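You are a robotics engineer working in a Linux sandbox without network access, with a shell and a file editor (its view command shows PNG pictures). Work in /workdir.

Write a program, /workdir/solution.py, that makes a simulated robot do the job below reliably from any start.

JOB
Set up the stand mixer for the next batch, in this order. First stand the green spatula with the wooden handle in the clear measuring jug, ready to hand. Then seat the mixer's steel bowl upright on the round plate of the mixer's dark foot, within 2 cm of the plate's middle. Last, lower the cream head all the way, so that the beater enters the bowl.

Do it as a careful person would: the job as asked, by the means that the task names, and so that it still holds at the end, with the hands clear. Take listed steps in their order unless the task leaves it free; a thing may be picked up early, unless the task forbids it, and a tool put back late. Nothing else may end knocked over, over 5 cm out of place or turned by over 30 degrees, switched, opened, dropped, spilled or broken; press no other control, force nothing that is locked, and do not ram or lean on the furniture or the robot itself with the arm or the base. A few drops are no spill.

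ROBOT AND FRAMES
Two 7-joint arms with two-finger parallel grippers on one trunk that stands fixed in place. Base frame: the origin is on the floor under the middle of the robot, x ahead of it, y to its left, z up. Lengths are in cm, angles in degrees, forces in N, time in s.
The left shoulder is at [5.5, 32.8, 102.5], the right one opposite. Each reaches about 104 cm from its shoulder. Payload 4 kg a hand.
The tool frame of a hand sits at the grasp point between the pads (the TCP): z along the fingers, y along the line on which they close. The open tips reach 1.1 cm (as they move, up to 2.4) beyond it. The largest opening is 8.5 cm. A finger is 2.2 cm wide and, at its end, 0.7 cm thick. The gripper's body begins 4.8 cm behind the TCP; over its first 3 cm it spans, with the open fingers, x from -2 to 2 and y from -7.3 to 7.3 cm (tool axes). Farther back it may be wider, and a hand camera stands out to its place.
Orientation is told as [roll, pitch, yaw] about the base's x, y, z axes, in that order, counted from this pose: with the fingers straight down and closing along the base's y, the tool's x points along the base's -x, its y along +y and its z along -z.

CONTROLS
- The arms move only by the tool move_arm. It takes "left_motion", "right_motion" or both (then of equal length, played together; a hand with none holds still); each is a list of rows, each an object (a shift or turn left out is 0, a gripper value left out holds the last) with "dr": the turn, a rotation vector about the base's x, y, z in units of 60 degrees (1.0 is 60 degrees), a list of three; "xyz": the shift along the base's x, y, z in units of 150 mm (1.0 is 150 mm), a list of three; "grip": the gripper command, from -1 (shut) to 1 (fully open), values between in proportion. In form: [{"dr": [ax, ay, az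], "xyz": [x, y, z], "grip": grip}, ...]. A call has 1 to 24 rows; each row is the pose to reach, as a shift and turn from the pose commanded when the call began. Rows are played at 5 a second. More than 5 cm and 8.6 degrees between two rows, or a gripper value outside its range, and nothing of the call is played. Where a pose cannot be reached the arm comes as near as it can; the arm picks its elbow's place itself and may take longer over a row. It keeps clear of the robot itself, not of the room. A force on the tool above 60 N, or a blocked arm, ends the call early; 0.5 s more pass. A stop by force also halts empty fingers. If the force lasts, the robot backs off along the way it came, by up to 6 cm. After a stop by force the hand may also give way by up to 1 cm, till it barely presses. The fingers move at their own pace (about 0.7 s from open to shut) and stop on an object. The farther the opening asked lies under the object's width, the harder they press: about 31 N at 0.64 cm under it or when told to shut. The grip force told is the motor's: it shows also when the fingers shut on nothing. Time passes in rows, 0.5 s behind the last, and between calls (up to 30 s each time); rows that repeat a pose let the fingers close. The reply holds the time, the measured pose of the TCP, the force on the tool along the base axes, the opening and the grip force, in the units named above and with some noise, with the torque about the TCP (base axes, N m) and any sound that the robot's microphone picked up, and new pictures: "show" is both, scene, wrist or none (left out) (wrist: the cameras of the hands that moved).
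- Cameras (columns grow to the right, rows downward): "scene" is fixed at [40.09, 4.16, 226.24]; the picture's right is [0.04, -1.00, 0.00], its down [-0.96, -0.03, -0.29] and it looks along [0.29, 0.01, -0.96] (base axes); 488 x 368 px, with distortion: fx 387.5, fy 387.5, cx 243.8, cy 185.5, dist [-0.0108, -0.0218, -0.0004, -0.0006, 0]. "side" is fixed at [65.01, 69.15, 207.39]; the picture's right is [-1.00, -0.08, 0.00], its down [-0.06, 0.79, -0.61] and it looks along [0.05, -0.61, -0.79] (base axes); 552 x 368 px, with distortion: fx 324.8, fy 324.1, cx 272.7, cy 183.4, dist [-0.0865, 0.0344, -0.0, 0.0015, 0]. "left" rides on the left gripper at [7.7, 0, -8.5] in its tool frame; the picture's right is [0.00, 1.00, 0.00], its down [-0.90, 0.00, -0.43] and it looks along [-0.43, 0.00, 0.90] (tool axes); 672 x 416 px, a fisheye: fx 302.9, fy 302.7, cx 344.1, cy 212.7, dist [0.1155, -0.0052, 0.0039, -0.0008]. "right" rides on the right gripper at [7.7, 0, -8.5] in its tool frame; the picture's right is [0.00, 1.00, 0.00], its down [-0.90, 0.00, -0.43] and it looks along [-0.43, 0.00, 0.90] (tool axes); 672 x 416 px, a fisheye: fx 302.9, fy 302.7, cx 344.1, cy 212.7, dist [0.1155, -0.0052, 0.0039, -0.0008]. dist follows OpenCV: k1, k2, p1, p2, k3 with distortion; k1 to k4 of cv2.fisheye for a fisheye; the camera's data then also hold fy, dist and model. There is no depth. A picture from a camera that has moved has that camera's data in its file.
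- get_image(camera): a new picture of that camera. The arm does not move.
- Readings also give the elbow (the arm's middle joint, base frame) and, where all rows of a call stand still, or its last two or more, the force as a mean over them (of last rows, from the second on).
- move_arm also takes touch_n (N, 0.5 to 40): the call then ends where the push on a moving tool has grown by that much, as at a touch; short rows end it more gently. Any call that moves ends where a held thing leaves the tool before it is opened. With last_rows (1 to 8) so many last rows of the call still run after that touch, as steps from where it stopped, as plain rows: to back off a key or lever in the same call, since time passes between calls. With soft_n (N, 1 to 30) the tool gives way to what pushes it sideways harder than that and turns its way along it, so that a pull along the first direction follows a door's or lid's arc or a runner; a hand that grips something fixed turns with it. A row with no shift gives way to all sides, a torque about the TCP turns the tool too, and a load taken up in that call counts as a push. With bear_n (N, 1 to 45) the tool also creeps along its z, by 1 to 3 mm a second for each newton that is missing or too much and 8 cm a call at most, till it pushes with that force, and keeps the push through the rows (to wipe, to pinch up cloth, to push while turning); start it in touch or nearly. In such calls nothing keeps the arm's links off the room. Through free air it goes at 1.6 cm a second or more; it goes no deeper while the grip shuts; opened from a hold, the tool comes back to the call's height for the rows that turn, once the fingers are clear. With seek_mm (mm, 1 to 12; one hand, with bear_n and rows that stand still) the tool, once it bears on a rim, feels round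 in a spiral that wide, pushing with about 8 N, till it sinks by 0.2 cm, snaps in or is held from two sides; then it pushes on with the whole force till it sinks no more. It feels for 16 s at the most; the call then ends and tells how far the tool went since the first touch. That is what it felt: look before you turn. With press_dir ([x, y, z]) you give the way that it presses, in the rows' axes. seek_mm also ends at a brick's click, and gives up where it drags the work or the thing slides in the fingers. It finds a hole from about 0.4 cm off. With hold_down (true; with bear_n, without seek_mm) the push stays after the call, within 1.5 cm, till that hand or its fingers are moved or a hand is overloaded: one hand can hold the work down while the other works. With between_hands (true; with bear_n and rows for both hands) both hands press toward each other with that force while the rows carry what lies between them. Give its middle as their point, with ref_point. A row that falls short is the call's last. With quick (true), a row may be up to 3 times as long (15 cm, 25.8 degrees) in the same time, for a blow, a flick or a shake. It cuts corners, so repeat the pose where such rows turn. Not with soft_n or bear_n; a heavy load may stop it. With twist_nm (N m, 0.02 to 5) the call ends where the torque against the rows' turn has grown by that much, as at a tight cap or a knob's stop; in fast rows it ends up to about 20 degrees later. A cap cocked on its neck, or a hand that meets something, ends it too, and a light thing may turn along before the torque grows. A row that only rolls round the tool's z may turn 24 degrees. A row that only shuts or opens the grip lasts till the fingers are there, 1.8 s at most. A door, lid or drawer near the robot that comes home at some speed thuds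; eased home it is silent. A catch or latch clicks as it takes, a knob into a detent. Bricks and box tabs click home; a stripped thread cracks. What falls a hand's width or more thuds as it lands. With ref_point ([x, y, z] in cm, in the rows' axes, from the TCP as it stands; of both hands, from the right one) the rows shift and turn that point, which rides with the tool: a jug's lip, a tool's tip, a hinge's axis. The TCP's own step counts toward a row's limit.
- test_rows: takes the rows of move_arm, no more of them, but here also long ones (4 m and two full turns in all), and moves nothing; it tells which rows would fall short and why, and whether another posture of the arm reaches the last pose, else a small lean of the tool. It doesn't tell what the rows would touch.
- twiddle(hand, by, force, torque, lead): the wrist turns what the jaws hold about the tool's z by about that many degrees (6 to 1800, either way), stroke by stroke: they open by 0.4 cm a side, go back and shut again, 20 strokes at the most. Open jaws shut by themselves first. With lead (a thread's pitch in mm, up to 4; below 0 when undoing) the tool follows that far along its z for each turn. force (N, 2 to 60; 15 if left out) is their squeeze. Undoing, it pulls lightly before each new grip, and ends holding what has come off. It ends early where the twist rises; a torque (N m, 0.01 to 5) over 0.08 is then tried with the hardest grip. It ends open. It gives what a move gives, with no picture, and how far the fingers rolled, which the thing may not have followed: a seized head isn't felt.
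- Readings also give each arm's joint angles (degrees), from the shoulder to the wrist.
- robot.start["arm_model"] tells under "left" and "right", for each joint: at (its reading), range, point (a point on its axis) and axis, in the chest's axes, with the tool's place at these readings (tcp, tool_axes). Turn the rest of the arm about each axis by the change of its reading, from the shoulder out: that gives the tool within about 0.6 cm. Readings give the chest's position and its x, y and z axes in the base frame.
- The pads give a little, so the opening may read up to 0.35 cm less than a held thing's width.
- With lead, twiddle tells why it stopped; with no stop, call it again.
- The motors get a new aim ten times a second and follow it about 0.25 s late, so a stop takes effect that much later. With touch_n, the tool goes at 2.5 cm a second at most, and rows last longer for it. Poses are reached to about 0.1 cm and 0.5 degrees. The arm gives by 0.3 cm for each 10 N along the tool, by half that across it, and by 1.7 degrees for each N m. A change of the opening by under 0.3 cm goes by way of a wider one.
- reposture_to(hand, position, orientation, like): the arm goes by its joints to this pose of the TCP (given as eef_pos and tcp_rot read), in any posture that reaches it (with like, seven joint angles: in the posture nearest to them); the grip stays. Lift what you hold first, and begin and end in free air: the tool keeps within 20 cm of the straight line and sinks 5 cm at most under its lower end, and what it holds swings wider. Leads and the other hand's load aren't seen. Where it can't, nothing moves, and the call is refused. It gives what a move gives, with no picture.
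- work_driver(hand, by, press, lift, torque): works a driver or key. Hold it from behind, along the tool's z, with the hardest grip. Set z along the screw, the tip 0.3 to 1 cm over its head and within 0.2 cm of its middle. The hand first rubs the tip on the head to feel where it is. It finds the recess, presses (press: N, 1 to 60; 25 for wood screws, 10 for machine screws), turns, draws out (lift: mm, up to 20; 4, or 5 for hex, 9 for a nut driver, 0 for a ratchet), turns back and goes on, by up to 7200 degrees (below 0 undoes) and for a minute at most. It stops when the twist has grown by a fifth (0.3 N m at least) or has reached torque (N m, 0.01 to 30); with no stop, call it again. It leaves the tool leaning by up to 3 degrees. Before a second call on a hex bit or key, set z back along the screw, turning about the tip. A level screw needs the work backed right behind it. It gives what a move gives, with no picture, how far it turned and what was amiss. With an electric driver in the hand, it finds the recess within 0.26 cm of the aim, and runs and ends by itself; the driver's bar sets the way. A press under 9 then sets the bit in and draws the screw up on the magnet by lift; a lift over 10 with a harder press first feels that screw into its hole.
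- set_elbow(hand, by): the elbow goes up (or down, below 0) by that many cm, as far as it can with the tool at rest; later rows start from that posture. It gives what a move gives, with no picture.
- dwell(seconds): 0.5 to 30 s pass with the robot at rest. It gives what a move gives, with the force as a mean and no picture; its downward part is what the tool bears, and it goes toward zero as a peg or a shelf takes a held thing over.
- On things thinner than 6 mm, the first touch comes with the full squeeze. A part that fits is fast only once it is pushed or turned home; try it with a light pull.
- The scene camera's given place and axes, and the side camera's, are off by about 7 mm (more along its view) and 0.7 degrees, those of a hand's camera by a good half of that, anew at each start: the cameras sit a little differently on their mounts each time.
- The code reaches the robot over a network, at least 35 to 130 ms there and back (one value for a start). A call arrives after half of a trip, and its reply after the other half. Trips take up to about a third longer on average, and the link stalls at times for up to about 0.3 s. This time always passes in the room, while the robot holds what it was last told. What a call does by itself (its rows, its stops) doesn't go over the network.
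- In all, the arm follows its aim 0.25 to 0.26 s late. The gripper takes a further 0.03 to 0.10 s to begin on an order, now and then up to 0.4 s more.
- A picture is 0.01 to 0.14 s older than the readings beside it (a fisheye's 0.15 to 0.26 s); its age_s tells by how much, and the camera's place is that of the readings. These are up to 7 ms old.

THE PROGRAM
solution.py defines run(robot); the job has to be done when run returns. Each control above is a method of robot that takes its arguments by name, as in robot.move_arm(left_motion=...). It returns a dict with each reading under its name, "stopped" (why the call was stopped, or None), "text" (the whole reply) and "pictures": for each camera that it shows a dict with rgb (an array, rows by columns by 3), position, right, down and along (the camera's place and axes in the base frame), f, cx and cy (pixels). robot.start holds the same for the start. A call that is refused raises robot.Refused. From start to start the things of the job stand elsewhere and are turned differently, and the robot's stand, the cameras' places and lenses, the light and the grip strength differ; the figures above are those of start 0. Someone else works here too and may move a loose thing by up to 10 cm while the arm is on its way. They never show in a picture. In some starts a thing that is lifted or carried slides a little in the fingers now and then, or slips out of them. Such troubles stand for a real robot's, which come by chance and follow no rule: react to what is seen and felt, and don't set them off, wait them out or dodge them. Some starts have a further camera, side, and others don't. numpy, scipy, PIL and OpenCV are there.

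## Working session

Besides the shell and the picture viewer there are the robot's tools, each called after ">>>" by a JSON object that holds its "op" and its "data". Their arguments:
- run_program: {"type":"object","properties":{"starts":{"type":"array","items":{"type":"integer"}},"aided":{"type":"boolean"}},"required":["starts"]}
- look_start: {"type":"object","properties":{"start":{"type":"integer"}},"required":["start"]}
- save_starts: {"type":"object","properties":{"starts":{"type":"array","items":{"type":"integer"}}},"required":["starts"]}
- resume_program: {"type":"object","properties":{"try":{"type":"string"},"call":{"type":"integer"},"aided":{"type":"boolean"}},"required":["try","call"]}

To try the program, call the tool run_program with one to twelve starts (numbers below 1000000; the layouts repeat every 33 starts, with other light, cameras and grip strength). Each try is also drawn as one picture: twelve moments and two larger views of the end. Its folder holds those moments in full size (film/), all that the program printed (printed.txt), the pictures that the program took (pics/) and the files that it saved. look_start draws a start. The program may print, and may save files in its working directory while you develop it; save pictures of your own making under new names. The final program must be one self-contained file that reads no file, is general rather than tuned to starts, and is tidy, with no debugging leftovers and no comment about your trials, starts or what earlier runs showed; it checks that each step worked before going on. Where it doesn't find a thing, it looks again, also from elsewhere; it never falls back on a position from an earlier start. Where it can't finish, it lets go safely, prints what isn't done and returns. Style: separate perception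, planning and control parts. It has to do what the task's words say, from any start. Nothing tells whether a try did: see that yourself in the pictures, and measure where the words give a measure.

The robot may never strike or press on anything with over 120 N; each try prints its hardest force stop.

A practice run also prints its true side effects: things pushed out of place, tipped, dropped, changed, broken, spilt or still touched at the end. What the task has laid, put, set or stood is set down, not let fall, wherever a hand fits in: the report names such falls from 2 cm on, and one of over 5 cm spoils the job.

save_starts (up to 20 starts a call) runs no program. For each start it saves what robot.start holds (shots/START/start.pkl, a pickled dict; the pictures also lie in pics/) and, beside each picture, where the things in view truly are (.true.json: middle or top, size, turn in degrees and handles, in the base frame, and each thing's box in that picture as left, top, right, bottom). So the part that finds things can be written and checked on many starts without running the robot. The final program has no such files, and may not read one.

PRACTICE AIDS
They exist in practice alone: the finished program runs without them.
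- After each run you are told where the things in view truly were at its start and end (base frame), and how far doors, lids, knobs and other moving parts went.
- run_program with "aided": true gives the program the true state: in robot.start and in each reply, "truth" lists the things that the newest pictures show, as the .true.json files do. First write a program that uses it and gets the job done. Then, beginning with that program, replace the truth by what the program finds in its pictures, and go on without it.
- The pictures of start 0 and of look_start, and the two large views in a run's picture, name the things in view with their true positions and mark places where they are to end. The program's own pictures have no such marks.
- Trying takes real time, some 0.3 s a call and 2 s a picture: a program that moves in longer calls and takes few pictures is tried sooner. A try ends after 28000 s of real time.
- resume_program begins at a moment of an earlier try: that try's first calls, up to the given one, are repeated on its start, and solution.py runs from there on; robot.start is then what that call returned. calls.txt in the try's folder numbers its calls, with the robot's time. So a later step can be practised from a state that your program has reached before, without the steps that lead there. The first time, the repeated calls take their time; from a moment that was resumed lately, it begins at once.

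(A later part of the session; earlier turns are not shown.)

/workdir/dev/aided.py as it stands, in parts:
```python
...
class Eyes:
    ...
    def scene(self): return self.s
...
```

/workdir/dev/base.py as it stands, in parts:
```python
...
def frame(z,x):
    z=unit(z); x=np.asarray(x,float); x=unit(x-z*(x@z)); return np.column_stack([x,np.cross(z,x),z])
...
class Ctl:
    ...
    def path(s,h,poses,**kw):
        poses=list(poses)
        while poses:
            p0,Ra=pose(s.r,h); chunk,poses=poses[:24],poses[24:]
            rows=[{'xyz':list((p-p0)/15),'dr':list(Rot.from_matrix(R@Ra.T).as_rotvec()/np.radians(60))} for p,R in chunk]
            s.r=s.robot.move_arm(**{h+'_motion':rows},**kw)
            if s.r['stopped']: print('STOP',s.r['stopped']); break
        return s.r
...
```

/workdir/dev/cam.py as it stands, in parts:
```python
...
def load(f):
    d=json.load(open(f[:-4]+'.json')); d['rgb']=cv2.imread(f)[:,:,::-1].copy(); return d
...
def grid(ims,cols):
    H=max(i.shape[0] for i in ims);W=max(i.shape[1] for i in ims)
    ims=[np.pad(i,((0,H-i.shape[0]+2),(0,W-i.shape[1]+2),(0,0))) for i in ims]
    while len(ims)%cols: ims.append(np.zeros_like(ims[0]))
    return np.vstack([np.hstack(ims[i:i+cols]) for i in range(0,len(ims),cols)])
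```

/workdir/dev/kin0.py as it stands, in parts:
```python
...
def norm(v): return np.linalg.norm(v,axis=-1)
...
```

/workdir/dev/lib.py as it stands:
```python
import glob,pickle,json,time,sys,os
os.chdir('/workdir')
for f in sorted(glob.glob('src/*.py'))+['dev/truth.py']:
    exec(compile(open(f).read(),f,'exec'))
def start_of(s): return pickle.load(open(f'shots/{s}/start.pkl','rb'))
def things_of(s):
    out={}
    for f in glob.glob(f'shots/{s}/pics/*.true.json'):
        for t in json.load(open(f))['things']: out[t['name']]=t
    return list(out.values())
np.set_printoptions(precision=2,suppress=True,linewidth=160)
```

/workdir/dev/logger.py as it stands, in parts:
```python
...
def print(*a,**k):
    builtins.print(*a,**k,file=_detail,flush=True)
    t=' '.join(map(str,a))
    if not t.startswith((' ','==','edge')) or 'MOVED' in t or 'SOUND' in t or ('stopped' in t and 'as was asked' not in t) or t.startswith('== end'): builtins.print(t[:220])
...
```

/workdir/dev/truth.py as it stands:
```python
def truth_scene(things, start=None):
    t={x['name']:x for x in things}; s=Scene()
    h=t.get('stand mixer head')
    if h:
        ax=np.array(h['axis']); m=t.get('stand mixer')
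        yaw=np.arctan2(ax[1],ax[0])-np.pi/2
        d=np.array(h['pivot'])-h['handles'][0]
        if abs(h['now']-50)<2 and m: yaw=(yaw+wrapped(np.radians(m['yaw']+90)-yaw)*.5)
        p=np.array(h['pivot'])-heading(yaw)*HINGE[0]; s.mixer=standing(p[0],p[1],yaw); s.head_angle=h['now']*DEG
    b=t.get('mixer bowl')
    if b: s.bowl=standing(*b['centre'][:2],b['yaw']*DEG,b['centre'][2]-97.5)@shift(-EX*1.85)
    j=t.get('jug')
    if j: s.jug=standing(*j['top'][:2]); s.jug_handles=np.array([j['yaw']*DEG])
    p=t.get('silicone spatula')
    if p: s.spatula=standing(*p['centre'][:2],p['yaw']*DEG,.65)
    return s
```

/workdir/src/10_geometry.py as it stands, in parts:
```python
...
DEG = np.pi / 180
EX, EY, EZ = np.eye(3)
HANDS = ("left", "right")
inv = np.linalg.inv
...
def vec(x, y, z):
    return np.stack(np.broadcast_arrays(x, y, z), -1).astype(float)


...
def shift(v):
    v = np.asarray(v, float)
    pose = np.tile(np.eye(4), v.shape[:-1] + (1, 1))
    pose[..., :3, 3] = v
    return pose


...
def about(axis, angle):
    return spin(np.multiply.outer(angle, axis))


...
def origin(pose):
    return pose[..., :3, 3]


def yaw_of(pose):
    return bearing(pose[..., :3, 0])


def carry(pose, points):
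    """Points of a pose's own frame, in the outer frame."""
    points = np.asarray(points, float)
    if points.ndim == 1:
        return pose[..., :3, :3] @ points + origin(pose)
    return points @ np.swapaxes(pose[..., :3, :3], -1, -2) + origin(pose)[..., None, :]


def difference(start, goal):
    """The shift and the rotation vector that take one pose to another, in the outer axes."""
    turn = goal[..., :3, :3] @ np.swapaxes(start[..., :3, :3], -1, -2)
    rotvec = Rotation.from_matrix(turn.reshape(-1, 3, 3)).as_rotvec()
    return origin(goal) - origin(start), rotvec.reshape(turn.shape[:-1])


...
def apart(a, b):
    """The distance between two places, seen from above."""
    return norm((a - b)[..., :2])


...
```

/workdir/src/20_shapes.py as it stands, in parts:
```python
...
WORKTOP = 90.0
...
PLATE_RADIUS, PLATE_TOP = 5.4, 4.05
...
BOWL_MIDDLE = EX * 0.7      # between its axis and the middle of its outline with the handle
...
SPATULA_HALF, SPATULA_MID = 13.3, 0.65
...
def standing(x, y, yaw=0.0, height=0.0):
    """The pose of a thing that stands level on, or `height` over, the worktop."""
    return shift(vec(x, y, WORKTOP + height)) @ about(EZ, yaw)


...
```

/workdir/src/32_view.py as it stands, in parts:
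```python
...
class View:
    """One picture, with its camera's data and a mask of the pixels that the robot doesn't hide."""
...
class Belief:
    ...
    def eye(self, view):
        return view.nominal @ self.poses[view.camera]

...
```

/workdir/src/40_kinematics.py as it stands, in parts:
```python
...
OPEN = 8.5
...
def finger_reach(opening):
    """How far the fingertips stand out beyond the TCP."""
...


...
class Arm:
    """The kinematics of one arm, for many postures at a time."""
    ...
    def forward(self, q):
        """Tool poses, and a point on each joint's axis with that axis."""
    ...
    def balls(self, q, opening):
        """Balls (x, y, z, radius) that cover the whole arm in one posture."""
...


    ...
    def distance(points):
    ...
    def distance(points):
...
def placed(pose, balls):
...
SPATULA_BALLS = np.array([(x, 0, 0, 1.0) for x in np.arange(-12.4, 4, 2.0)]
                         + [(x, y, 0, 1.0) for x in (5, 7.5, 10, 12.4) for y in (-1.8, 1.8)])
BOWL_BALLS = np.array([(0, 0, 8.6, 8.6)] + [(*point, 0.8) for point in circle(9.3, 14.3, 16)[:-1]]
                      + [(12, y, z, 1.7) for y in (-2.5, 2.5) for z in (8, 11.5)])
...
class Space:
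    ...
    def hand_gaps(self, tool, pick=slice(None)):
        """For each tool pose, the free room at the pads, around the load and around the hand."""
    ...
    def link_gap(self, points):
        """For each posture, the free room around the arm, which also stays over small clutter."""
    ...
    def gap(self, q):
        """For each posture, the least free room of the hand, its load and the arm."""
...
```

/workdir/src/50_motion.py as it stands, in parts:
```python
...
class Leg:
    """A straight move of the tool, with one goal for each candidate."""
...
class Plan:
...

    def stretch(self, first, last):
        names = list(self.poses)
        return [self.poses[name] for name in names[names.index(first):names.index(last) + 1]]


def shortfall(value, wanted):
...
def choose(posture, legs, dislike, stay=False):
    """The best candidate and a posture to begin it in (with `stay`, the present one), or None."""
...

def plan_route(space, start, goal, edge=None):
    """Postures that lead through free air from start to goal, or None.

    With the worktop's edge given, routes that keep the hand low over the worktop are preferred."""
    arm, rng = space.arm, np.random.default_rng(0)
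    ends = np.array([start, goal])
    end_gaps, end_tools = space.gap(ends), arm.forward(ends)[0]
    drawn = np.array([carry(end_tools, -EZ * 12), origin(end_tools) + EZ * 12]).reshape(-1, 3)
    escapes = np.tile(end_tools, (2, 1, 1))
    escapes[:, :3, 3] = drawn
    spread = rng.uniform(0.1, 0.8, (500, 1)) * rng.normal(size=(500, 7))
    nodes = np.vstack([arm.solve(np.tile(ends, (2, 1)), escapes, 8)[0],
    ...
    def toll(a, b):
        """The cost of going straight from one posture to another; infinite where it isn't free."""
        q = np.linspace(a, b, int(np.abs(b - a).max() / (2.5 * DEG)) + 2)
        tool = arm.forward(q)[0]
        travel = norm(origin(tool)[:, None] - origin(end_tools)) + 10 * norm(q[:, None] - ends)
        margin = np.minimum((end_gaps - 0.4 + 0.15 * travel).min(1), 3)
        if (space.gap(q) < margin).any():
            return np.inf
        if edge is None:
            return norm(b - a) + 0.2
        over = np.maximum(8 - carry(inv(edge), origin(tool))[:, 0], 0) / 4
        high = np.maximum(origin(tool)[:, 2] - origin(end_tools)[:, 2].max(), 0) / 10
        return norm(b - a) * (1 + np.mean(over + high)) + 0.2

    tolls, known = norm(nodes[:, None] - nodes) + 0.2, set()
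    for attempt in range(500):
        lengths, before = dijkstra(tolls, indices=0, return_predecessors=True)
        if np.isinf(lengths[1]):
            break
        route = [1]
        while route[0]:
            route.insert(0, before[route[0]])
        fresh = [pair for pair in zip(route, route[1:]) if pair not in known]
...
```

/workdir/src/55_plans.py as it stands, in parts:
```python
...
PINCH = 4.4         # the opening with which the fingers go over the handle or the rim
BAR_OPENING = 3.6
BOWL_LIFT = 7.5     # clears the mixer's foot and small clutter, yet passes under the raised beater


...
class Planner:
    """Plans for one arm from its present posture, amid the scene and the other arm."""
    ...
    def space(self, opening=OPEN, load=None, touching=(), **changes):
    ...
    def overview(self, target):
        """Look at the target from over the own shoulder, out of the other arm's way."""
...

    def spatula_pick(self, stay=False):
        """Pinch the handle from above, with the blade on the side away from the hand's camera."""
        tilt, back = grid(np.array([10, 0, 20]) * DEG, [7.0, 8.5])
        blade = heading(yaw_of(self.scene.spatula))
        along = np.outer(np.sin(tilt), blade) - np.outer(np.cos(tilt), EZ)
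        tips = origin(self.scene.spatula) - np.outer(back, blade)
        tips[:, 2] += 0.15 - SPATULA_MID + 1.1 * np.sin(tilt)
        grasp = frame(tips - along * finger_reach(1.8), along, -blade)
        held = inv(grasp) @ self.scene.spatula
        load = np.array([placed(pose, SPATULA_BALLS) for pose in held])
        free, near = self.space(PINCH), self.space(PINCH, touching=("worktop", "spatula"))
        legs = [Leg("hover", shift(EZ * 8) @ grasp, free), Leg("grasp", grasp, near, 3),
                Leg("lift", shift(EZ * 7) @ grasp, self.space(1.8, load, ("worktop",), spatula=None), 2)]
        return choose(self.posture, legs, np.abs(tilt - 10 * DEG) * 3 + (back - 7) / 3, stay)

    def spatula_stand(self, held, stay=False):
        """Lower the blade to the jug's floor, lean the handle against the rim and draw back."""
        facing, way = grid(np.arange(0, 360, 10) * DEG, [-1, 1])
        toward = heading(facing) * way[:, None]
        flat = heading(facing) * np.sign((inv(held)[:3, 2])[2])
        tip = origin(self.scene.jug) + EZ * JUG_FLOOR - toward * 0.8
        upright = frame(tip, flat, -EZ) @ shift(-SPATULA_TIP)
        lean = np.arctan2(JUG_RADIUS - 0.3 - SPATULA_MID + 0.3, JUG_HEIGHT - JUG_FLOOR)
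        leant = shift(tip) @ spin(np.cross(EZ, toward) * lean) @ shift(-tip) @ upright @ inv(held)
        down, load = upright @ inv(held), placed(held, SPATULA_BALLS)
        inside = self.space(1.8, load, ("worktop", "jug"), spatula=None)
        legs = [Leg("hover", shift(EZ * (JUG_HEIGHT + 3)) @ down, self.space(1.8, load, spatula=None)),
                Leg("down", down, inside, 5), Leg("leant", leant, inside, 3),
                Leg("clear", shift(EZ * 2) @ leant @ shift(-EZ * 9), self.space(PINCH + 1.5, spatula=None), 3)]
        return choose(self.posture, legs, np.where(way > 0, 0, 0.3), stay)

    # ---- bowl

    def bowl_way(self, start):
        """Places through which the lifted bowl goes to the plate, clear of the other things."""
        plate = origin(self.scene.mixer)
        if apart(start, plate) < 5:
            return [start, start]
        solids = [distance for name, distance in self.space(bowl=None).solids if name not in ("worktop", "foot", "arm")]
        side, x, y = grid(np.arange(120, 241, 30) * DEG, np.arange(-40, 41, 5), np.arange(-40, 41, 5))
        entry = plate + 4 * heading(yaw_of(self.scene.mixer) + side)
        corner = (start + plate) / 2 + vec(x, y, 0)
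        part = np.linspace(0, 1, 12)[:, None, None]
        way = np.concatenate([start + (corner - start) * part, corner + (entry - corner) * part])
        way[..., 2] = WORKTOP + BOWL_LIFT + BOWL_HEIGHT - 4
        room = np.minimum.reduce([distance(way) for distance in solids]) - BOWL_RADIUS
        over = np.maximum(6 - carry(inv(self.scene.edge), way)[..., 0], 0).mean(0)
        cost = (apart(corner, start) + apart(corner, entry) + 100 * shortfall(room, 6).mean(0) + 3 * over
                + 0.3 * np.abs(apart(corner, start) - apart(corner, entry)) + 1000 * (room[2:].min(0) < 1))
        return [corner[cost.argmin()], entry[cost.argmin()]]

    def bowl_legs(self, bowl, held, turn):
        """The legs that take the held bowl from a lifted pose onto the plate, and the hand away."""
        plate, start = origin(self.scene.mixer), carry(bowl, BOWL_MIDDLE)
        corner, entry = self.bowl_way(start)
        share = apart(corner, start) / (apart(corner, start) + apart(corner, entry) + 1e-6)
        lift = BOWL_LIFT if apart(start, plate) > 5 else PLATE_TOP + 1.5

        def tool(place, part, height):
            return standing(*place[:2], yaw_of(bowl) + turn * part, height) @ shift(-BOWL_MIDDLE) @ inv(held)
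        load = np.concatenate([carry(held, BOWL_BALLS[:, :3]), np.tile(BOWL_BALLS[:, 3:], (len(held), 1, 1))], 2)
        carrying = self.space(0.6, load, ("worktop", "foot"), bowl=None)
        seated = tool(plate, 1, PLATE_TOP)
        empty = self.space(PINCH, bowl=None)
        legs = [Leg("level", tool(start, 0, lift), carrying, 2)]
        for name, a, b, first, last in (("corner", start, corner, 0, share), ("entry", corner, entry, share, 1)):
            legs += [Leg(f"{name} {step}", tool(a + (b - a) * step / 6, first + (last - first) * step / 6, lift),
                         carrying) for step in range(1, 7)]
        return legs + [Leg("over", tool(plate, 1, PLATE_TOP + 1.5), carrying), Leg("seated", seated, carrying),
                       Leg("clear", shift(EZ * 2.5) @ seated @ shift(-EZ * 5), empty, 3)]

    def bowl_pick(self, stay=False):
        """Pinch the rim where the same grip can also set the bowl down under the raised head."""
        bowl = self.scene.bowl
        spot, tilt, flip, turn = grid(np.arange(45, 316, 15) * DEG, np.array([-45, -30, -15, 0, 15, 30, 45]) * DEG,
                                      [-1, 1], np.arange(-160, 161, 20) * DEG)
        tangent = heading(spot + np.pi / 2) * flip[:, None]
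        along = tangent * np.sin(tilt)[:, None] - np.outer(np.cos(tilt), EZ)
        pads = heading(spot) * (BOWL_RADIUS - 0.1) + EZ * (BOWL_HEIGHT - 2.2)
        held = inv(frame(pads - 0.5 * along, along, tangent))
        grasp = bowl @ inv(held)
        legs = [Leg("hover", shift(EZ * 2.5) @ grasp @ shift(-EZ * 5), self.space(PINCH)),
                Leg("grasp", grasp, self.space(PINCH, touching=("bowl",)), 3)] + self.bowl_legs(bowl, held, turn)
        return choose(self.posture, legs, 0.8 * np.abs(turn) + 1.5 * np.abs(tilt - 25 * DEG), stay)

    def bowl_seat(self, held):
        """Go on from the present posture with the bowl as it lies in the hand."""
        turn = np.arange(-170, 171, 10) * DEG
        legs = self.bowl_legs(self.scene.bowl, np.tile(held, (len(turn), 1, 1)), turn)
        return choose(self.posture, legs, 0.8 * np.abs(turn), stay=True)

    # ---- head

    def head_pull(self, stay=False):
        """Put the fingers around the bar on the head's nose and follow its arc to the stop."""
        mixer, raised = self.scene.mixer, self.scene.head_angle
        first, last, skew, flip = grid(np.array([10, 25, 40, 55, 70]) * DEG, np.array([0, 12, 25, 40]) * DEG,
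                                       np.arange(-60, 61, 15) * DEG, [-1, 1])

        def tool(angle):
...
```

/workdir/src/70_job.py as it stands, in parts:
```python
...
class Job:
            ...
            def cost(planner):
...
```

View /workdir/runs/010_start8/film.png

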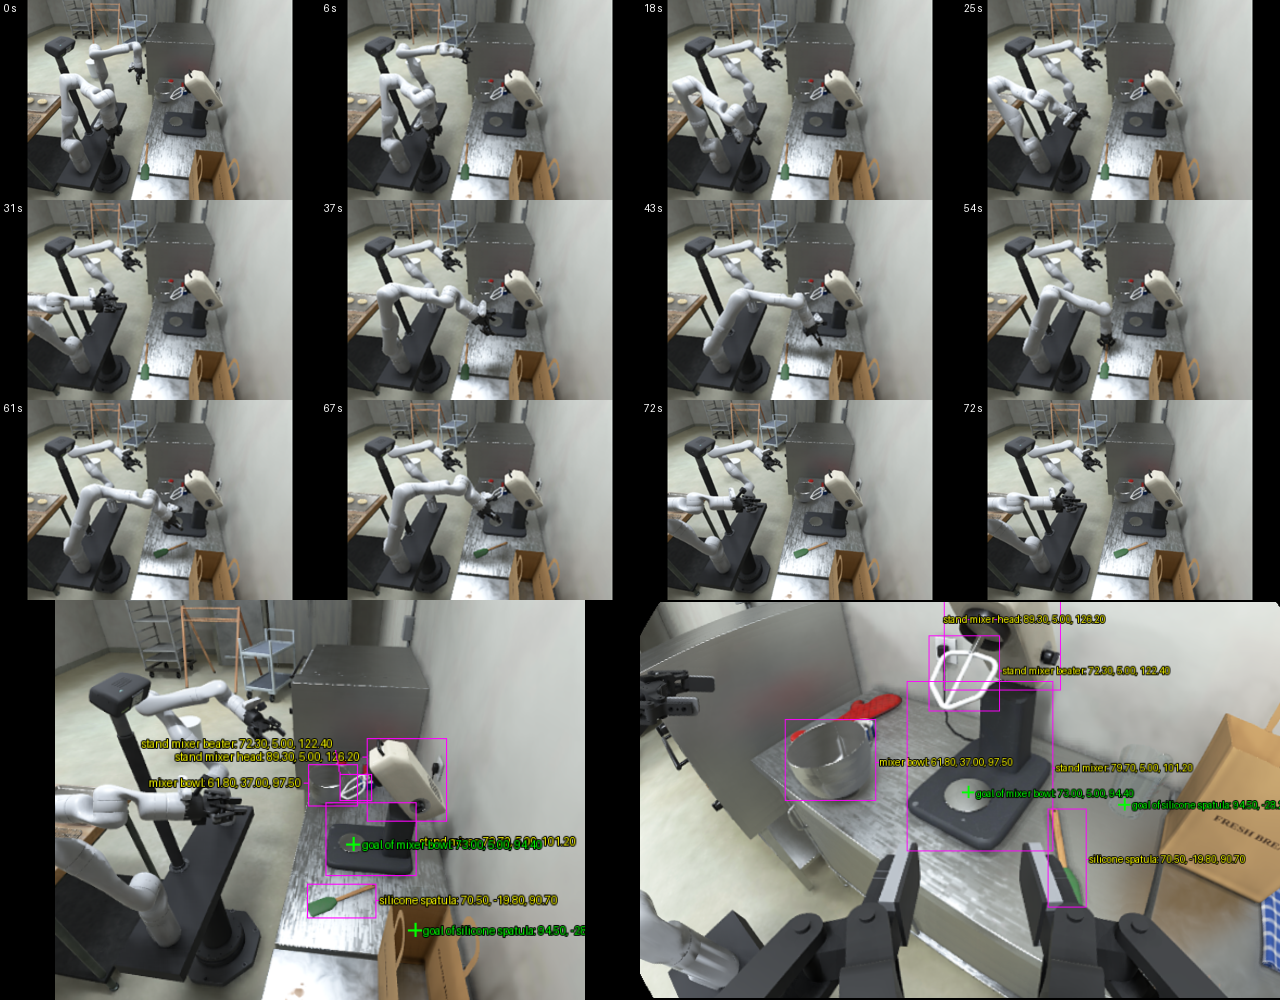

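View /workdir/runs/010_start10/film.png

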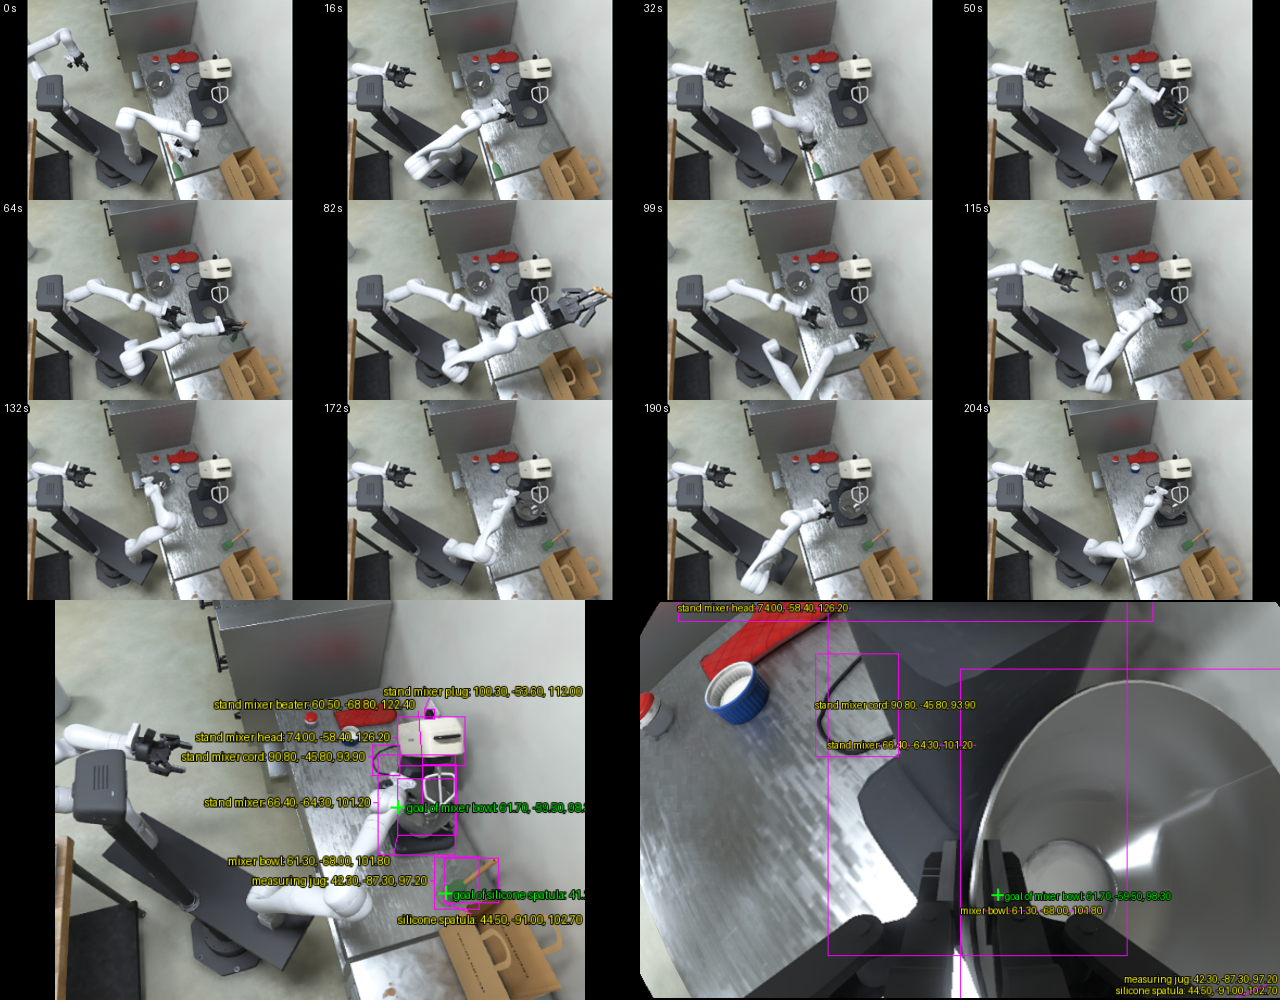

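```bash
cd /workdir; for s in 8 14 10; do echo "--- $s"; cut -c1-210 runs/010_start$s/detail.txt | grep -v "as was asked" | head -40; done; tail -16 runs/010_start8/calls.txt; tail -16 runs/010_start14/calls.txt
```

```text
--- 8
== survey call 0 t=0 cpu=0
edge [47.99  0.85 90.  ] 1.009718679164819 bag (array([ 90.  , -51.25,  90.  ]), np.float32(0.74027026))
== stand_spatula call 23 t=39 cpu=3
  home (np.float64(0.14608844695745177), (array([ 0.03, -0.02,  0.04]), array([-0., -0., -0.])))
   in hand spatula [ 0.17 -0.04 -0.01] [0. 0. 0.] tilt 0
   [36] reposture_to stopped: stopped (right hand): the held thing left the tool; the commanded pose is now the measured one
stand_spatula: the right arm stopped: stopped (right hand): the held thing left the tool; the commanded pose is now the measured one
== stand_spatula call 38 t=67 cpu=4
stand_spatula: neither hand can reach
== stand_spatula call 45 t=72 cpu=4
stand_spatula: neither hand can reach
== stand_spatula call 45 t=72 cpu=4
stand_spatula: neither hand can reach
== stand_spatula call 45 t=72 cpu=4
stand_spatula: neither hand can reach
== stand_spatula call 45 t=72 cpu=4
stand_spatula: neither hand can reach
Not done: stand_spatula
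== end call 45 t=72 cpu=4 pictures 15
--- 14
== survey call 0 t=0 cpu=0
edge [53.99  0.85 90.  ] 0.8980808485809725 bag (array([ 95.  , -51.25,  90.  ]), np.float32(0.7458471))
== stand_spatula call 21 t=36 cpu=3
  home (np.float64(0.31629529552851227), (array([ 0.03,  0.01, -0.02]), array([ 0.,  0., -0.])))
   in hand spatula [ 0.04  0.02 -0.02] [0. 0. 0.] tilt 1
   [36] reposture_to stopped: stopped (right hand): the held thing left the tool; the commanded pose is now the measured one
stand_spatula: the right arm stopped: stopped (right hand): the held thing left the tool; the commanded pose is now the measured one
== stand_spatula call 38 t=68 cpu=4
stand_spatula: neither hand can reach
== stand_spatula call 46 t=77 cpu=4
stand_spatula: neither hand can reach
== stand_spatula call 46 t=77 cpu=4
stand_spatula: neither hand can reach
== stand_spatula call 46 t=77 cpu=4
stand_spatula: neither hand can reach
== stand_spatula call 46 t=77 cpu=4
stand_spatula: neither hand can reach
Not done: stand_spatula
== end call 46 t=77 cpu=4 pictures 15
--- 10
== survey call 0 t=0 cpu=0
edge [ 34.16 -34.57  90.  ] -45.34372865264093 bag (array([  21.25, -103.75,   90.  ]), np.float32(0.7570487))
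== stand_spatula call 14 t=21 cpu=3
  home (np.float64(1.2735894837279664), (array([ 0.02, -0.03, -0.  ]), array([-0.,  0.,  0.])))
   in hand spatula [-0.07 -0.05  0.02] [0. 0. 0.] tilt 0
   in hand spatula [ 0.1  -0.02  0.07] [0. 0. 0.] tilt 90
  home (np.float64(7.742863750119906), (array([-1.91, -0.65, -0.11]), array([-0. ,  0. ,  0.7])))
   in hand spatula [-0.09 -0.   -0.02] [0. 0. 0.] tilt 90
  home None
   [55] refused reposture_to it found no way there; nothing moved
   in hand spatula [0.09 0.   0.02] [0. 0. 0.] tilt 90
  home (np.float64(3.11526388872576), (array([-0.02,  0.02, -0.1 ]), array([-0., -0.,  0.])))
  tip True [-0.17 -0.13 -0.01]
  lean True
    {'name': 'silicone spatula', 'centre': [44.5, -91.0, 102.7], 'size': [26.6, 5.4, 1.3], 'yaw': 143.0, 'tilt': 67, 'foot_top_z': [90.2, 115.3], 'handles': [[46.0, -92.1, 107.3]]} {'name': 'jug', 'top': [41.2,
== seat_bowl call 76 t=109 cpu=7
  home (np.float64(2.9845891038937205), (array([ 0.02, -0.04,  0.02]), array([ 0., -0.,  0.])))
   in hand bowl [-1.3   0.87 -0.97] [4.34 4.83 0.  ] tilt 8
   in hand bowl [-1.46  1.15 -1.21] [ 6.08  4.4  -0.  ] tilt 8
   in hand bowl [-0.16  0.62 -0.51] [ 3.    0.12 -0.  ] tilt 4
seat_bowl: the bowl isn't in the fingers
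== seat_bowl call 112 t=186 cpu=11
  home (np.float64(4.618028693389685), (array([-0.03, -0.02,  0.02]), array([-0.,  0., -0.])))
   in hand bowl [-0.41  1.61 -0.95] [ 6.5   0.11 -0.  ] tilt 8
seat_bowl: the bowl can't be brought to the plate with this grip
== seat_bowl call 128 t=204 cpu=12
   in hand bowl [0.  0.1 0. ] [0. 0. 0.] tilt 8
seat_bowl: the bowl can't be brought to the plate with this grip
== seat_bowl call 129 t=204 cpu=12
   in hand bowl [-0.1  0.   0. ] [0. 0. 0.] tilt 8
seat_bowl: the bowl can't be brought to the plate with this grip
== seat_bowl call 130 t=204 cpu=12
   in hand bowl [0. 0. 0.] [0. 0. 0.] tilt 8
seat_bowl: the bowl can't be brought to the plate with this grip
== seat_bowl call 131 t=204 cpu=13
   in hand bowl [-0.  0. -0.] [0. 0. 0.] tilt 8
seat_bowl: the bowl can't be brought to the plate with this grip
Not done: seat_bowl
== end call 132 t=204 cpu=13 pictures 56
30 51.7 s move_arm
31 52.8 s move_arm
32 54.1 s move_arm
33 56.8 s move_arm
34 56.8 s get_image
35 59.1 s reposture_to
36 61.3 s reposture_to
37 62.5 s move_arm
38 66.8 s move_arm
39 68.6 s reposture_to
40 70.4 s reposture_to
41 72.1 s reposture_to
42 72.1 s get_image
43 72.2 s get_image
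44 72.3 s get_image
45 72.4 s get_image
31 55.2 s move_arm
32 56.6 s move_arm
33 59.3 s move_arm
34 59.4 s get_image
35 61.6 s reposture_to
36 62.5 s reposture_to
37 63.7 s move_arm
38 68.3 s move_arm
39 70.5 s reposture_to
40 72.5 s reposture_to
41 74.6 s reposture_to
42 76.7 s reposture_to
43 76.8 s get_image
44 77.0 s get_image
45 77.2 s get_image
46 77.3 s get_image
```

```bash
cd /workdir; mkdir -p data; for d in runs/008* runs/009* runs/010*; do cp $d/log.pkl data/$(basename $d).pkl; done
cat > dev/logs.py <<'EOF'
exec(open('/workdir/dev/lib.py').read()); exec(open('/workdir/dev/vis.py').read())
class Run:
    def __init__(s,name):
        s.name=name; s.raw,s.notes=pickle.load(open(f'data/{name}.pkl','rb')); s.cache={}
    def view(s,i):
        if i not in s.cache:
            r=s.raw[i]; p=dict(r['picture']); p['rgb']=cv2.imdecode(np.frombuffer(p['png'],np.uint8),1)
            if len(s.cache)>14: s.cache.pop(next(iter(s.cache)))
            s.cache[i]=View(r['camera'],p,r['balls'],*r['own']); s.cache[i].number=i
        return s.cache[i]
    def img(s,i): return cv2.imdecode(np.frombuffer(s.raw[i]['picture']['png'],np.uint8),1)[:,:,::-1].copy()
def all_runs(pat='*'): return sorted(os.path.basename(f)[:-4] for f in glob.glob(f'data/{pat}.pkl'))
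EOF
cat > dev/q1.py <<'EOF'
exec(open('/workdir/dev/logs.py').read())
for n in all_runs():
    r=Run(n); out=[]
    for what,vs,tr,kw in r.notes:
        if what=='in_hand bowl':
            t=kw['tool']; b=tr['mixer bowl']
            out.append(f"[pitch {np.degrees(np.arccos(-t[2,2])):.0f} roll {np.degrees(np.arcsin(t[2,1])):.0f} op {r.raw[vs[0]]['own'][0]:.2f} tilt {b['tilt']} dz {b['centre'][2]-t[2,3]:.1f}]")
    print(n,*out)
EOF
python3 dev/q1.py; grep -h grasp_force -r /dev/null; python3 - <<'EOF'
import pickle
for s in (0,1,10):
    st=pickle.load(open(f'/workdir/shots/{s}/start.pkl','rb')); print(st['text'][:600]); break
EOF
```

```text
008_start0 [pitch 45 roll 1 op 0.80 tilt 2 dz -6.0] [pitch 45 roll -2 op 0.80 tilt 2 dz -5.8] [pitch 45 roll -2 op 0.80 tilt 3 dz -5.6]
009_start1 [pitch 45 roll 1 op 0.33 tilt 2 dz -7.5] [pitch 45 roll -7 op 0.45 tilt 3 dz -6.5] [pitch 46 roll -10 op 0.48 tilt 5 dz -6.3]
009_start2 [pitch 45 roll -1 op 0.71 tilt 6 dz -7.0] [pitch 45 roll 6 op 0.90 tilt 7 dz -6.8] [pitch 45 roll 10 op 0.90 tilt 5 dz -6.0] [pitch 45 roll -0 op 0.67 tilt 6 dz -6.8] [pitch 45 roll 6 op 0.76 tilt 3 dz -6.1] [pitch 45 roll 8 op 0.81 tilt 3 dz -5.7]
009_start3 [pitch 45 roll 1 op 0.60 tilt 3 dz -6.3] [pitch 45 roll -3 op 0.66 tilt 2 dz -5.8] [pitch 45 roll -3 op 0.66 tilt 2 dz -5.8]
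009_start4 [pitch 45 roll 0 op 0.69 tilt 3 dz -6.2] [pitch 45 roll -4 op 0.69 tilt 2 dz -5.5] [pitch 45 roll -3 op 0.69 tilt 2 dz -5.5]
009_start5 [pitch 45 roll 1 op 0.63 tilt 4 dz -6.5] [pitch 45 roll -4 op 0.68 tilt 2 dz -5.8] [pitch 45 roll -5 op 0.68 tilt 2 dz -5.6]
009_start6 [pitch 45 roll 1 op 0.62 tilt 3 dz -6.2] [pitch 45 roll -3 op 0.62 tilt 2 dz -5.8] [pitch 45 roll -3 op 0.62 tilt 3 dz -5.6]
010_start10 [pitch 46 roll -1 op 0.91 tilt 8 dz -7.3] [pitch 46 roll 7 op 1.19 tilt 8 dz -7.3] [pitch 47 roll 14 op 1.27 tilt 4 dz -6.4] [pitch 45 roll -1 op 0.88 tilt 8 dz -7.3] [pitch 45 roll -1 op 0.88 tilt 8 dz -7.3] [pitch 45 roll -1 op 0.88 tilt 8 dz -7.3] [pitch 45 roll -1 op 0.88 tilt 8 dz -7.3] [pitch 45 roll -1 op 0.88 tilt 8 dz -7.3]
010_start11 [pitch 45 roll 0 op 0.65 tilt 2 dz -6.0] [pitch 45 roll -1 op 0.65 tilt 2 dz -5.7] [pitch 45 roll -2 op 0.65 tilt 1 dz -5.8]
010_start12 [pitch 45 roll 1 op 0.78 tilt 3 dz -6.1] [pitch 45 roll -2 op 0.88 tilt 8 dz -7.5] [pitch 45 roll -12 op 0.88 tilt 2 dz -5.7] [pitch 46 roll -12 op 0.88 tilt 2 dz -5.6]
010_start13 [pitch 45 roll 0 op 0.71 tilt 3 dz -5.9] [pitch 45 roll -3 op 0.71 tilt 2 dz -5.3] [pitch 45 roll -4 op 0.71 tilt 2 dz -5.3]
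010_start14
010_start7 [pitch 45 roll 1 op 0.90 tilt 8 dz -6.9] [pitch 46 roll -5 op 0.98 tilt 5 dz -6.1] [pitch 45 roll -8 op 0.98 tilt 4 dz -5.7]
010_start8
010_start9
clock: 0.0
left_eef_pos: [37.35, 33.55, 112.94]
left_tcp_rot: [0.0, 0.0, 0.0]
left_ft_force: [-0.4, 0.0, 0.4]
left_torque: [0.0, 0.01, 0.0]
left_opening: 8.53
left_grasp_force: 0.1
left_joint angles: [-106.6, -14.6, -83.4, 89.8, -14.6, 91.9, -157.1]
left_elbow: [8.01, 21.97, 143.01]
right_eef_pos: [37.38, -33.54, 112.97]
right_tcp_rot: [0.0, -0.1, 0.0]
right_ft_force: [-0.2, -1.3, -0.1]
right_torque: [-0.03, -0.02, 0.01]
right_opening: 8.54
right_grasp_force: 0.0
right_joint angles: [-109.7, -22.0, -76.3, 89.9, -21.5, 95.2, -147.6]
right_elbow: [10.67, -17.27, 141.36]
chest position: [0.01, 0.
```

```bash
cd /workdir
python3 - <<'EOF'
p='src/55_plans.py'; s=open(p).read()
a=s.index("    def spatula_pick"); b=s.index("    def spatula_stand")
s=s[:a]+'''    def spatula_pick(self, stay=False):
        """Pinch the handle from above, best near its end and with the blade away from the hand's camera."""
        tilt, back, aside, flip = grid(np.array([10, 0, 20, -15, 35, -35]) * DEG, [7, 8.5, 5.5, 10.5, 3, 0.5, -2],
                                       [0, -0.8, 0.8], [1, -1])
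        level = frame(origin(self.scene.spatula), self.scene.spatula[:3, 0], -EZ)
        tips = shift(vec(SPATULA_MID - 0.15 - 1.1 * np.abs(np.sin(tilt)), aside, -back))
        square = frame(np.zeros(3), vec(np.cos(tilt), 0, np.sin(tilt)), -np.outer(flip, EZ))
        grasp = level @ tips @ square @ shift(-EZ * finger_reach(1.8))
        legs = [Leg("hover", shift(EZ * 8) @ grasp, self.space(PINCH)),
                Leg("grasp", grasp, self.space(PINCH, touching=("worktop", "spatula")), 3)]
        dislike = 3 * np.abs(tilt - 10 * DEG) + np.abs(back - 7) / 3 + 4 * (back < 5) + 2 * np.abs(aside) + 1 - flip
        return choose(self.posture, legs, dislike, stay)

    def landing_risk(self, points):
        """For places over the worktop: how badly a thing that slips there would land."""
        ground = points * [1, 1, 0] + EZ * (WORKTOP + 2)
        room = np.minimum.reduce([distance(ground) for name, distance in self.space(spatula=None).solids
                                  if name not in ("worktop", "arm")])
        return (shortfall(room, 8) + 3 * shortfall(carry(inv(self.scene.edge), ground)[..., 0], 12)
                + (points[..., 2] - WORKTOP) / 30)

    def spatula_draw_in(self, held):
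        """Carry the spatula low to a roomy spot, where it could also be laid down."""
        x, y, turn = grid(np.arange(-18, 19, 3), np.arange(-18, 19, 3), np.arange(-60, 61, 20) * DEG)
        place, upright = origin(self.scene.spatula), frame(np.zeros(3), EZ * held[2, 2] * -1, EX)
        lying = standing(place[0] + x, place[1] + y, yaw_of(self.scene.spatula) + turn, SPATULA_MID) @ upright
        down, load = lying @ inv(held), placed(held, SPATULA_BALLS)
        legs = [Leg("aside", shift(EZ * SPATULA_LIFT) @ down, self.space(1.8, load, spatula=None)),
                Leg("down", down, self.space(1.8, load, ("worktop",), spatula=None))]
        risk = self.landing_risk(carry(lying, np.outer([-11, -5, 0, 5, 11], EX))).mean(1)
        return choose(self.posture, legs, 10 * risk + np.hypot(x, y) / 10 - 4 * np.abs(turn), stay=True)

'''+s[b:]
s=s.replace('''BAR_OPENING = 3.6
''','''BAR_OPENING = 3.6
SPATULA_LIFT = 5.5
''')
a=s.index("    def bowl_legs"); b=s.index("    def bowl_pick")
s=s[:a]+'''    def bowl_legs(self, held, turn, righting=1.0):
        """The legs that take the held bowl onto the plate, and the hand away.

        The bowl travels as it hangs, which the grip bears best, and is righted just over the plate."""
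        bowl, plate = self.scene.bowl, origin(self.scene.mixer)
        start = carry(bowl, BOWL_MIDDLE)
        sag = difference(np.eye(4), about(EZ, -yaw_of(bowl)) @ bowl)[1]
        load = np.concatenate([carry(held, BOWL_BALLS[:, :3]), np.tile(BOWL_BALLS[:, 3:], (len(held), 1, 1))], 2)
        carrying = self.space(0.6, load, ("worktop", "foot"), bowl=None)

        def tool(place, part, height, hanging=1.0):
            return (standing(*place[:2], yaw_of(bowl) + turn * part, height) @ about(sag, hanging)
                    @ shift(-BOWL_MIDDLE) @ inv(held))
        legs = []
        if apart(start, plate) > NEAR_PLATE:
            way = self.bowl_way(start)
            parts = np.cumsum(apart(np.r_[way[:1], way[:-1]], way))
            legs = [Leg("entry" if part == parts[-1] else f"way {step}", tool(place, part / parts[-1], BOWL_LIFT),
                        carrying) for step, (place, part) in enumerate(zip(way, parts))]
        seated = tool(plate, 1, PLATE_TOP, 1 - righting)
        return legs + [Leg("over", shift(EZ * 1.5) @ seated, carrying, 2), Leg("seated", seated, carrying),
                       Leg("clear", shift(EZ * 2.5) @ seated @ shift(-EZ * 5), self.space(PINCH, bowl=None), 3)]

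'''+s[b:]
s=s.replace("self.bowl_legs(bowl, held, turn)","self.bowl_legs(held, turn)")
s=s.replace('''        if apart(start, plate) < 5:
            return [start, start]
''','')
s=s.replace('''        return [corner[cost.argmin()], entry[cost.argmin()]]
''','''        return np.r_[np.linspace(start, corner[cost.argmin()], 6, endpoint=False),
                     np.linspace(corner[cost.argmin()], entry[cost.argmin()], 7)]
''')
a=s.index("    def bowl_seat"); b=s.index("    # ---- head")
s=s[:a]+'''    def bowl_seat(self, held, righting):
        """Go on from the present posture with the bowl as it lies in the hand."""
        turn, share = grid(np.arange(-170, 171, 10) * DEG, [1, 0.5, 0])
        legs = self.bowl_legs(np.tile(held, (len(turn), 1, 1)), turn, share * righting)
        return choose(self.posture, legs, 0.8 * np.abs(turn) + 2 * (1 - share), stay=True)

'''+s[b:]
s=s.replace('''BOWL_LIFT = 7.5 ''','''NEAR_PLATE = 5.5
BOWL_LIFT = 7.5 ''')
open(p,'w').write(s)

p='src/50_motion.py'; s=open(p).read()
s=s.replace("def plan_route(space, start, goal, edge=None):","def plan_route(space, start, goal, risk=None):")
s=s.replace("With the worktop's edge given, routes that keep the hand low over the worktop are preferred.","With `risk`, a function of the load's place, routes along which that is low are preferred.")
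a=s.index("        if edge is None:"); b=s.index("    tolls, known")
s=s[:a]+'''        return norm(b - a) * (1 + (risk(carry(tool, space.load[:, :3].mean(0))).mean() if risk else 0)) + 0.2

'''+s[b:]
s=s.replace('''    def stretch(self, first, last):
        names = list(self.poses)
        return [self.poses[name] for name in names[names.index(first):names.index(last) + 1]]
''','''    def stretch(self, first, last):
        names = list(self.poses)
        return [self.poses[name] for name in names[names.index(first):names.index(last) + 1]]
''')
open(p,'w').write(s)
p='src/20_shapes.py'; s=open(p).read()
open(p,'w').write(s)
EOF
cat > dev/q2.py <<'EOF'
exec(open('/workdir/dev/lib.py').read())
def deg(q): return np.degrees(q).round().astype(int)
s=9
st=start_of(s); sc=truth_scene(things_of(s)); sc.edge=standing(54,0); sc.spatula=None
arms={h:Arm(st,h) for h in HANDS}; sh=np.array([a.shoulder for a in arms.values()])
q={h:np.radians(st[h+'_joint angles']) for h in HANDS}
def P(h):
    o='left' if h=='right' else 'right'
    return Planner(arms[h],q[h],sc,sh,arms[o].balls(q[o],OPEN))
for h in HANDS: q[h]=P(h).overview(origin(sc.mixer)+EZ*10).postures[0]; print(deg(q[h]))
p=P('left').bowl_pick(); print(p.cost,deg(p.postures[0]),p.poses['hover'])
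sp=P('left').space(PINCH); print(sp.gap(np.array([q['left'],p.postures[0]])))
t=time.time(); r=plan_route(sp,q['left'],p.postures[0]); print(time.time()-t,None if r is None else deg(r))
EOF
python3 dev/q2.py; grep -v "as was asked" runs/010_start9/detail.txt | cut -c1-200 | head -20; tail -32 runs/010_start9/calls.txt | tr '\n' ' '
```

```text
[ -21  -32    2  117  118  -58 -110]
[ -21  -32    2  117  118  -58 -110]
3.992826739422338 [-102  -52  -65  109  102  -64 -132] [[  0.71  -0.     0.71  57.26]
 [ -0.    -1.    -0.    20.9 ]
 [  0.71  -0.    -0.71 109.19]
 [  0.     0.     0.     1.  ]]
[6.52 2.64]
1.4506556987762451 None
== survey call 0 t=0 cpu=0
edge [54.6  -0.03 90.  ] -0.02962409863460801 bag (array([ 96.25, -65.  ,  90.  ]), np.float32(0.68280846))
== stand_spatula call 21 t=34 cpu=3
  home (np.float64(0.21461938390576807), (array([0.08, 0.03, 0.05]), array([-0.,  0., -0.])))
   in hand spatula [-0.02 -0.01 -0.  ] [0. 0. 0.] tilt 0
   in hand spatula [ 0.   -0.03  0.  ] [0. 0. 0.] tilt 90
  home (np.float64(1.9553127972273612), (array([ 0.01, -0.48, -0.01]), array([-0.  , -0.01,  0.17])))
   in hand spatula [ 0.03 -0.04 -0.01] [0. 0. 0.] tilt 91
  home (np.float64(1.6499056780890151), (array([-0.02,  0.05,  0.02]), array([0.  , 0.01, 0.  ])))
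  tip True [0.08 0.   0.01]
  lean True
    {'name': 'silicone spatula', 'centre': [96.5, -34.3, 102.8], 'size': [26.6, 5.4, 1.3], 'yaw': -161.0, 'tilt': 67, 'foot_top_z': [90.2, 115.3], 'handles': [[98.3, -33.7, 107.3]]} {'name': 'jug', 't
== seat_bowl call 65 t=93 cpu=5
seat_bowl: there is no free way for the left arm
== seat_bowl call 74 t=104 cpu=8
seat_bowl: there is no free way for the left arm
== seat_bowl call 79 t=108 cpu=12
seat_bowl: there is no free way for the left arm
== seat_bowl call 84 t=113 cpu=16
seat_bowl: there is no free way for the left arm
68 99.2 s reposture_to 69 101.0 s reposture_to 70 101.0 s get_image 71 101.1 s get_image 72 101.2 s get_image 73 101.3 s get_image 74 103.5 s move_arm 75 106.1 s get_image 76 106.2 s get_image 77 106.3 s get_image 78 106.4 s get_image 79 108.2 s move_arm 80 110.7 s get_image 81 110.8 s get_image 82 110.9 s get_image 83 111.0 s get_image 84 112.8 s move_arm 85 115.4 s get_image 86 115.5 s get_image 87 115.6 s get_image 88 115.7 s get_image 89 117.5 s move_arm 90 120.0 s get_image 91 120.2 s get_image 92 120.3 s get_image 93 120.3 s get_image 94 122.2 s move_arm 95 124.8 s get_image 96 124.9 s get_image 97 125.0 s get_image 98 125.1 s get_image 99 126.9 s move_arm 
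```

View /workdir/runs/010_start9/film.png

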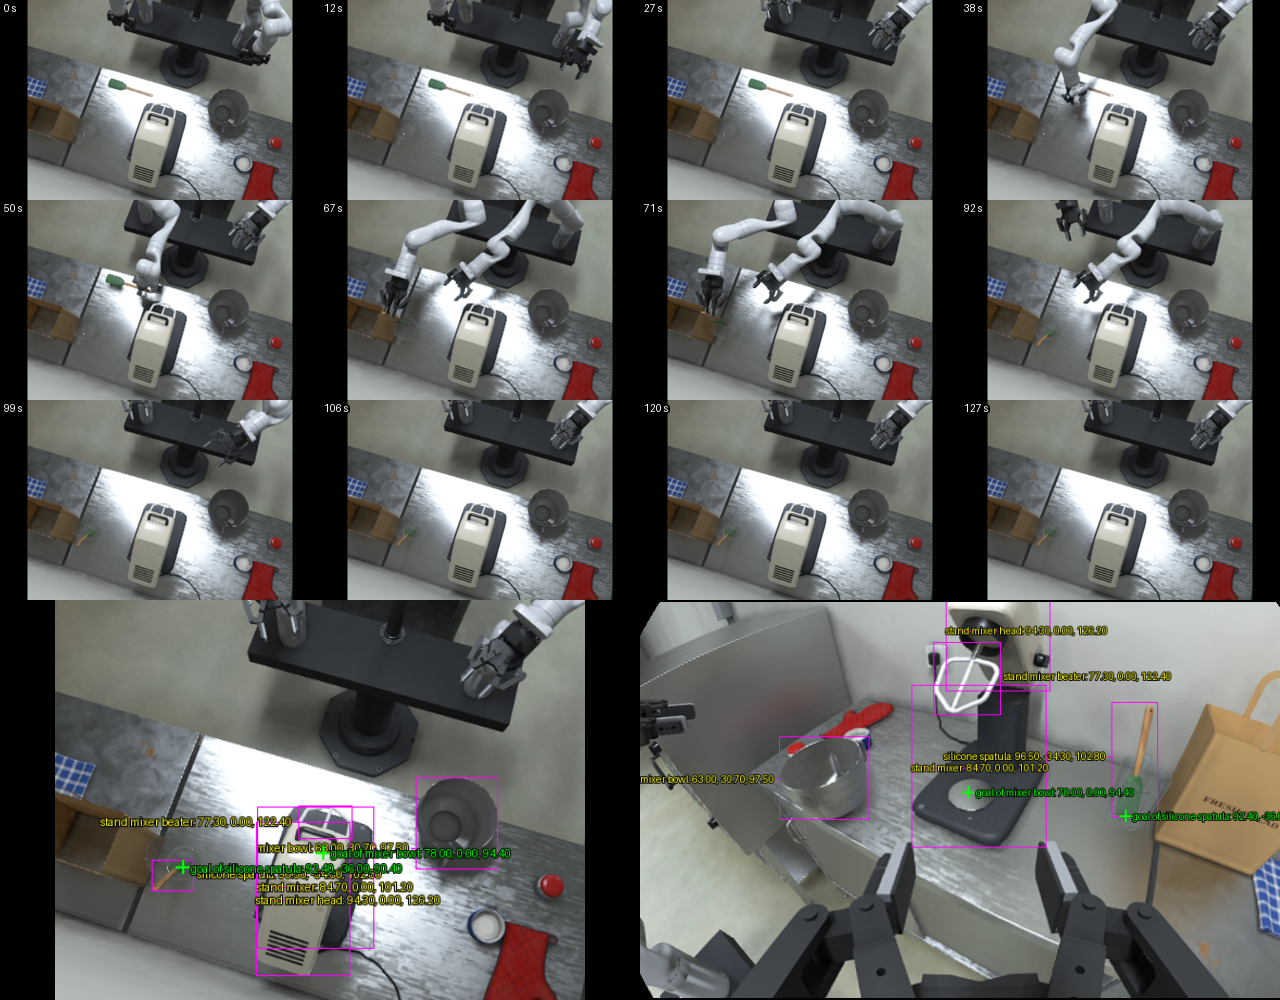

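```bash
cd /workdir
cat >> dev/q2.py <<'EOF'
qq=np.linspace(q['left'],p.postures[0],20); tool,pts,_=sp.arm.forward(qq)
print(np.c_[origin(tool),sp.hand_gaps(tool),sp.link_gap(pts),sp.gap(qq),pts[:,3],pts[:,5]])
EOF
python3 dev/q2.py | tail -20
```

```text
[[ 39.23  22.71 130.39  25.83  25.83  21.2    6.52   6.52 -15.01  25.36 138.12  13.95  37.31 140.67]
 [ 39.3   22.08 130.72  26.21  26.21  19.97   5.15   5.15 -15.    23.53 137.68  13.66  36.   141.03]
 [ 39.49  21.4  130.89  26.42  26.42  18.8    3.9    3.9  -14.82  21.67 137.23  13.52  34.62 141.32]
 [ 39.79  20.7  130.9   26.45  26.45  17.69   2.83   2.83 -14.48  19.79 136.77  13.55  33.2  141.53]
 [ 40.22  19.99 130.75  26.29  26.29  16.71   1.41   1.41 -13.96  17.91 136.29  13.75  31.74 141.65]
 [ 40.79  19.29 130.43  25.94  25.94  15.88  -0.46  -0.46 -13.27  16.04 135.81  14.13  30.28 141.68]
 [ 41.48  18.63 129.94  25.38  25.38  15.27  -2.29  -2.29 -12.41  14.21 135.31  14.7   28.83 141.62]
 [ 42.31  18.03 129.28  24.63  24.63  14.92  -4.08  -4.08 -11.37  12.42 134.8   15.45  27.42 141.45]
 [ 43.26  17.5  128.45  23.67  23.67  14.87  -5.8   -5.8  -10.16  10.7  134.28  16.38  26.07 141.18]
 [ 44.32  17.07 127.45  22.51  22.51  15.16  -7.44  -7.44  -8.78   9.06 133.74  17.49  24.8  140.81]
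 [ 45.48  16.75 126.28  21.15  21.15  15.8   -8.99  -8.99  -7.25   7.51 133.2   18.77  23.63 140.33]
 [ 46.73  16.57 124.94  19.6   19.6   16.77 -10.43 -10.43  -5.57   6.07 132.65  20.22  22.59 139.74]
 [ 48.04  16.53 123.45  17.86  17.86  18.06 -10.24 -10.24  -3.74   4.75 132.08  21.81  21.7  139.03]
 [ 49.41  16.66 121.8   15.94  15.94  17.65  -8.27  -8.27  -1.77   3.57 131.51  23.53  20.97 138.22]
 [ 50.79  16.94 120.01  13.85  13.85  15.63  -6.19  -6.19   0.31   2.54 130.93  25.36  20.43 137.3 ]
 [ 52.18  17.4  118.08  11.62  11.62  13.46  -3.99  -3.99   2.51   1.68 130.34  27.28  20.09 136.27]
 [ 53.55  18.03 116.02   9.26   9.26  11.17  -1.7   -1.7    4.8    0.99 129.74  29.27  19.96 135.13]
 [ 54.86  18.83 113.85   6.84   6.84   8.8    0.67   0.67   7.17   0.48 129.13  31.3   20.05 133.88]
 [ 56.11  19.79 111.56   4.47   4.47   6.42   3.07   3.07   9.6    0.16 128.51  33.35  20.36 132.53]
 [ 57.26  20.9  109.19   2.64   2.64   4.19   4.93   2.64  12.09   0.04 127.89  35.39  20.9  131.08]]
```

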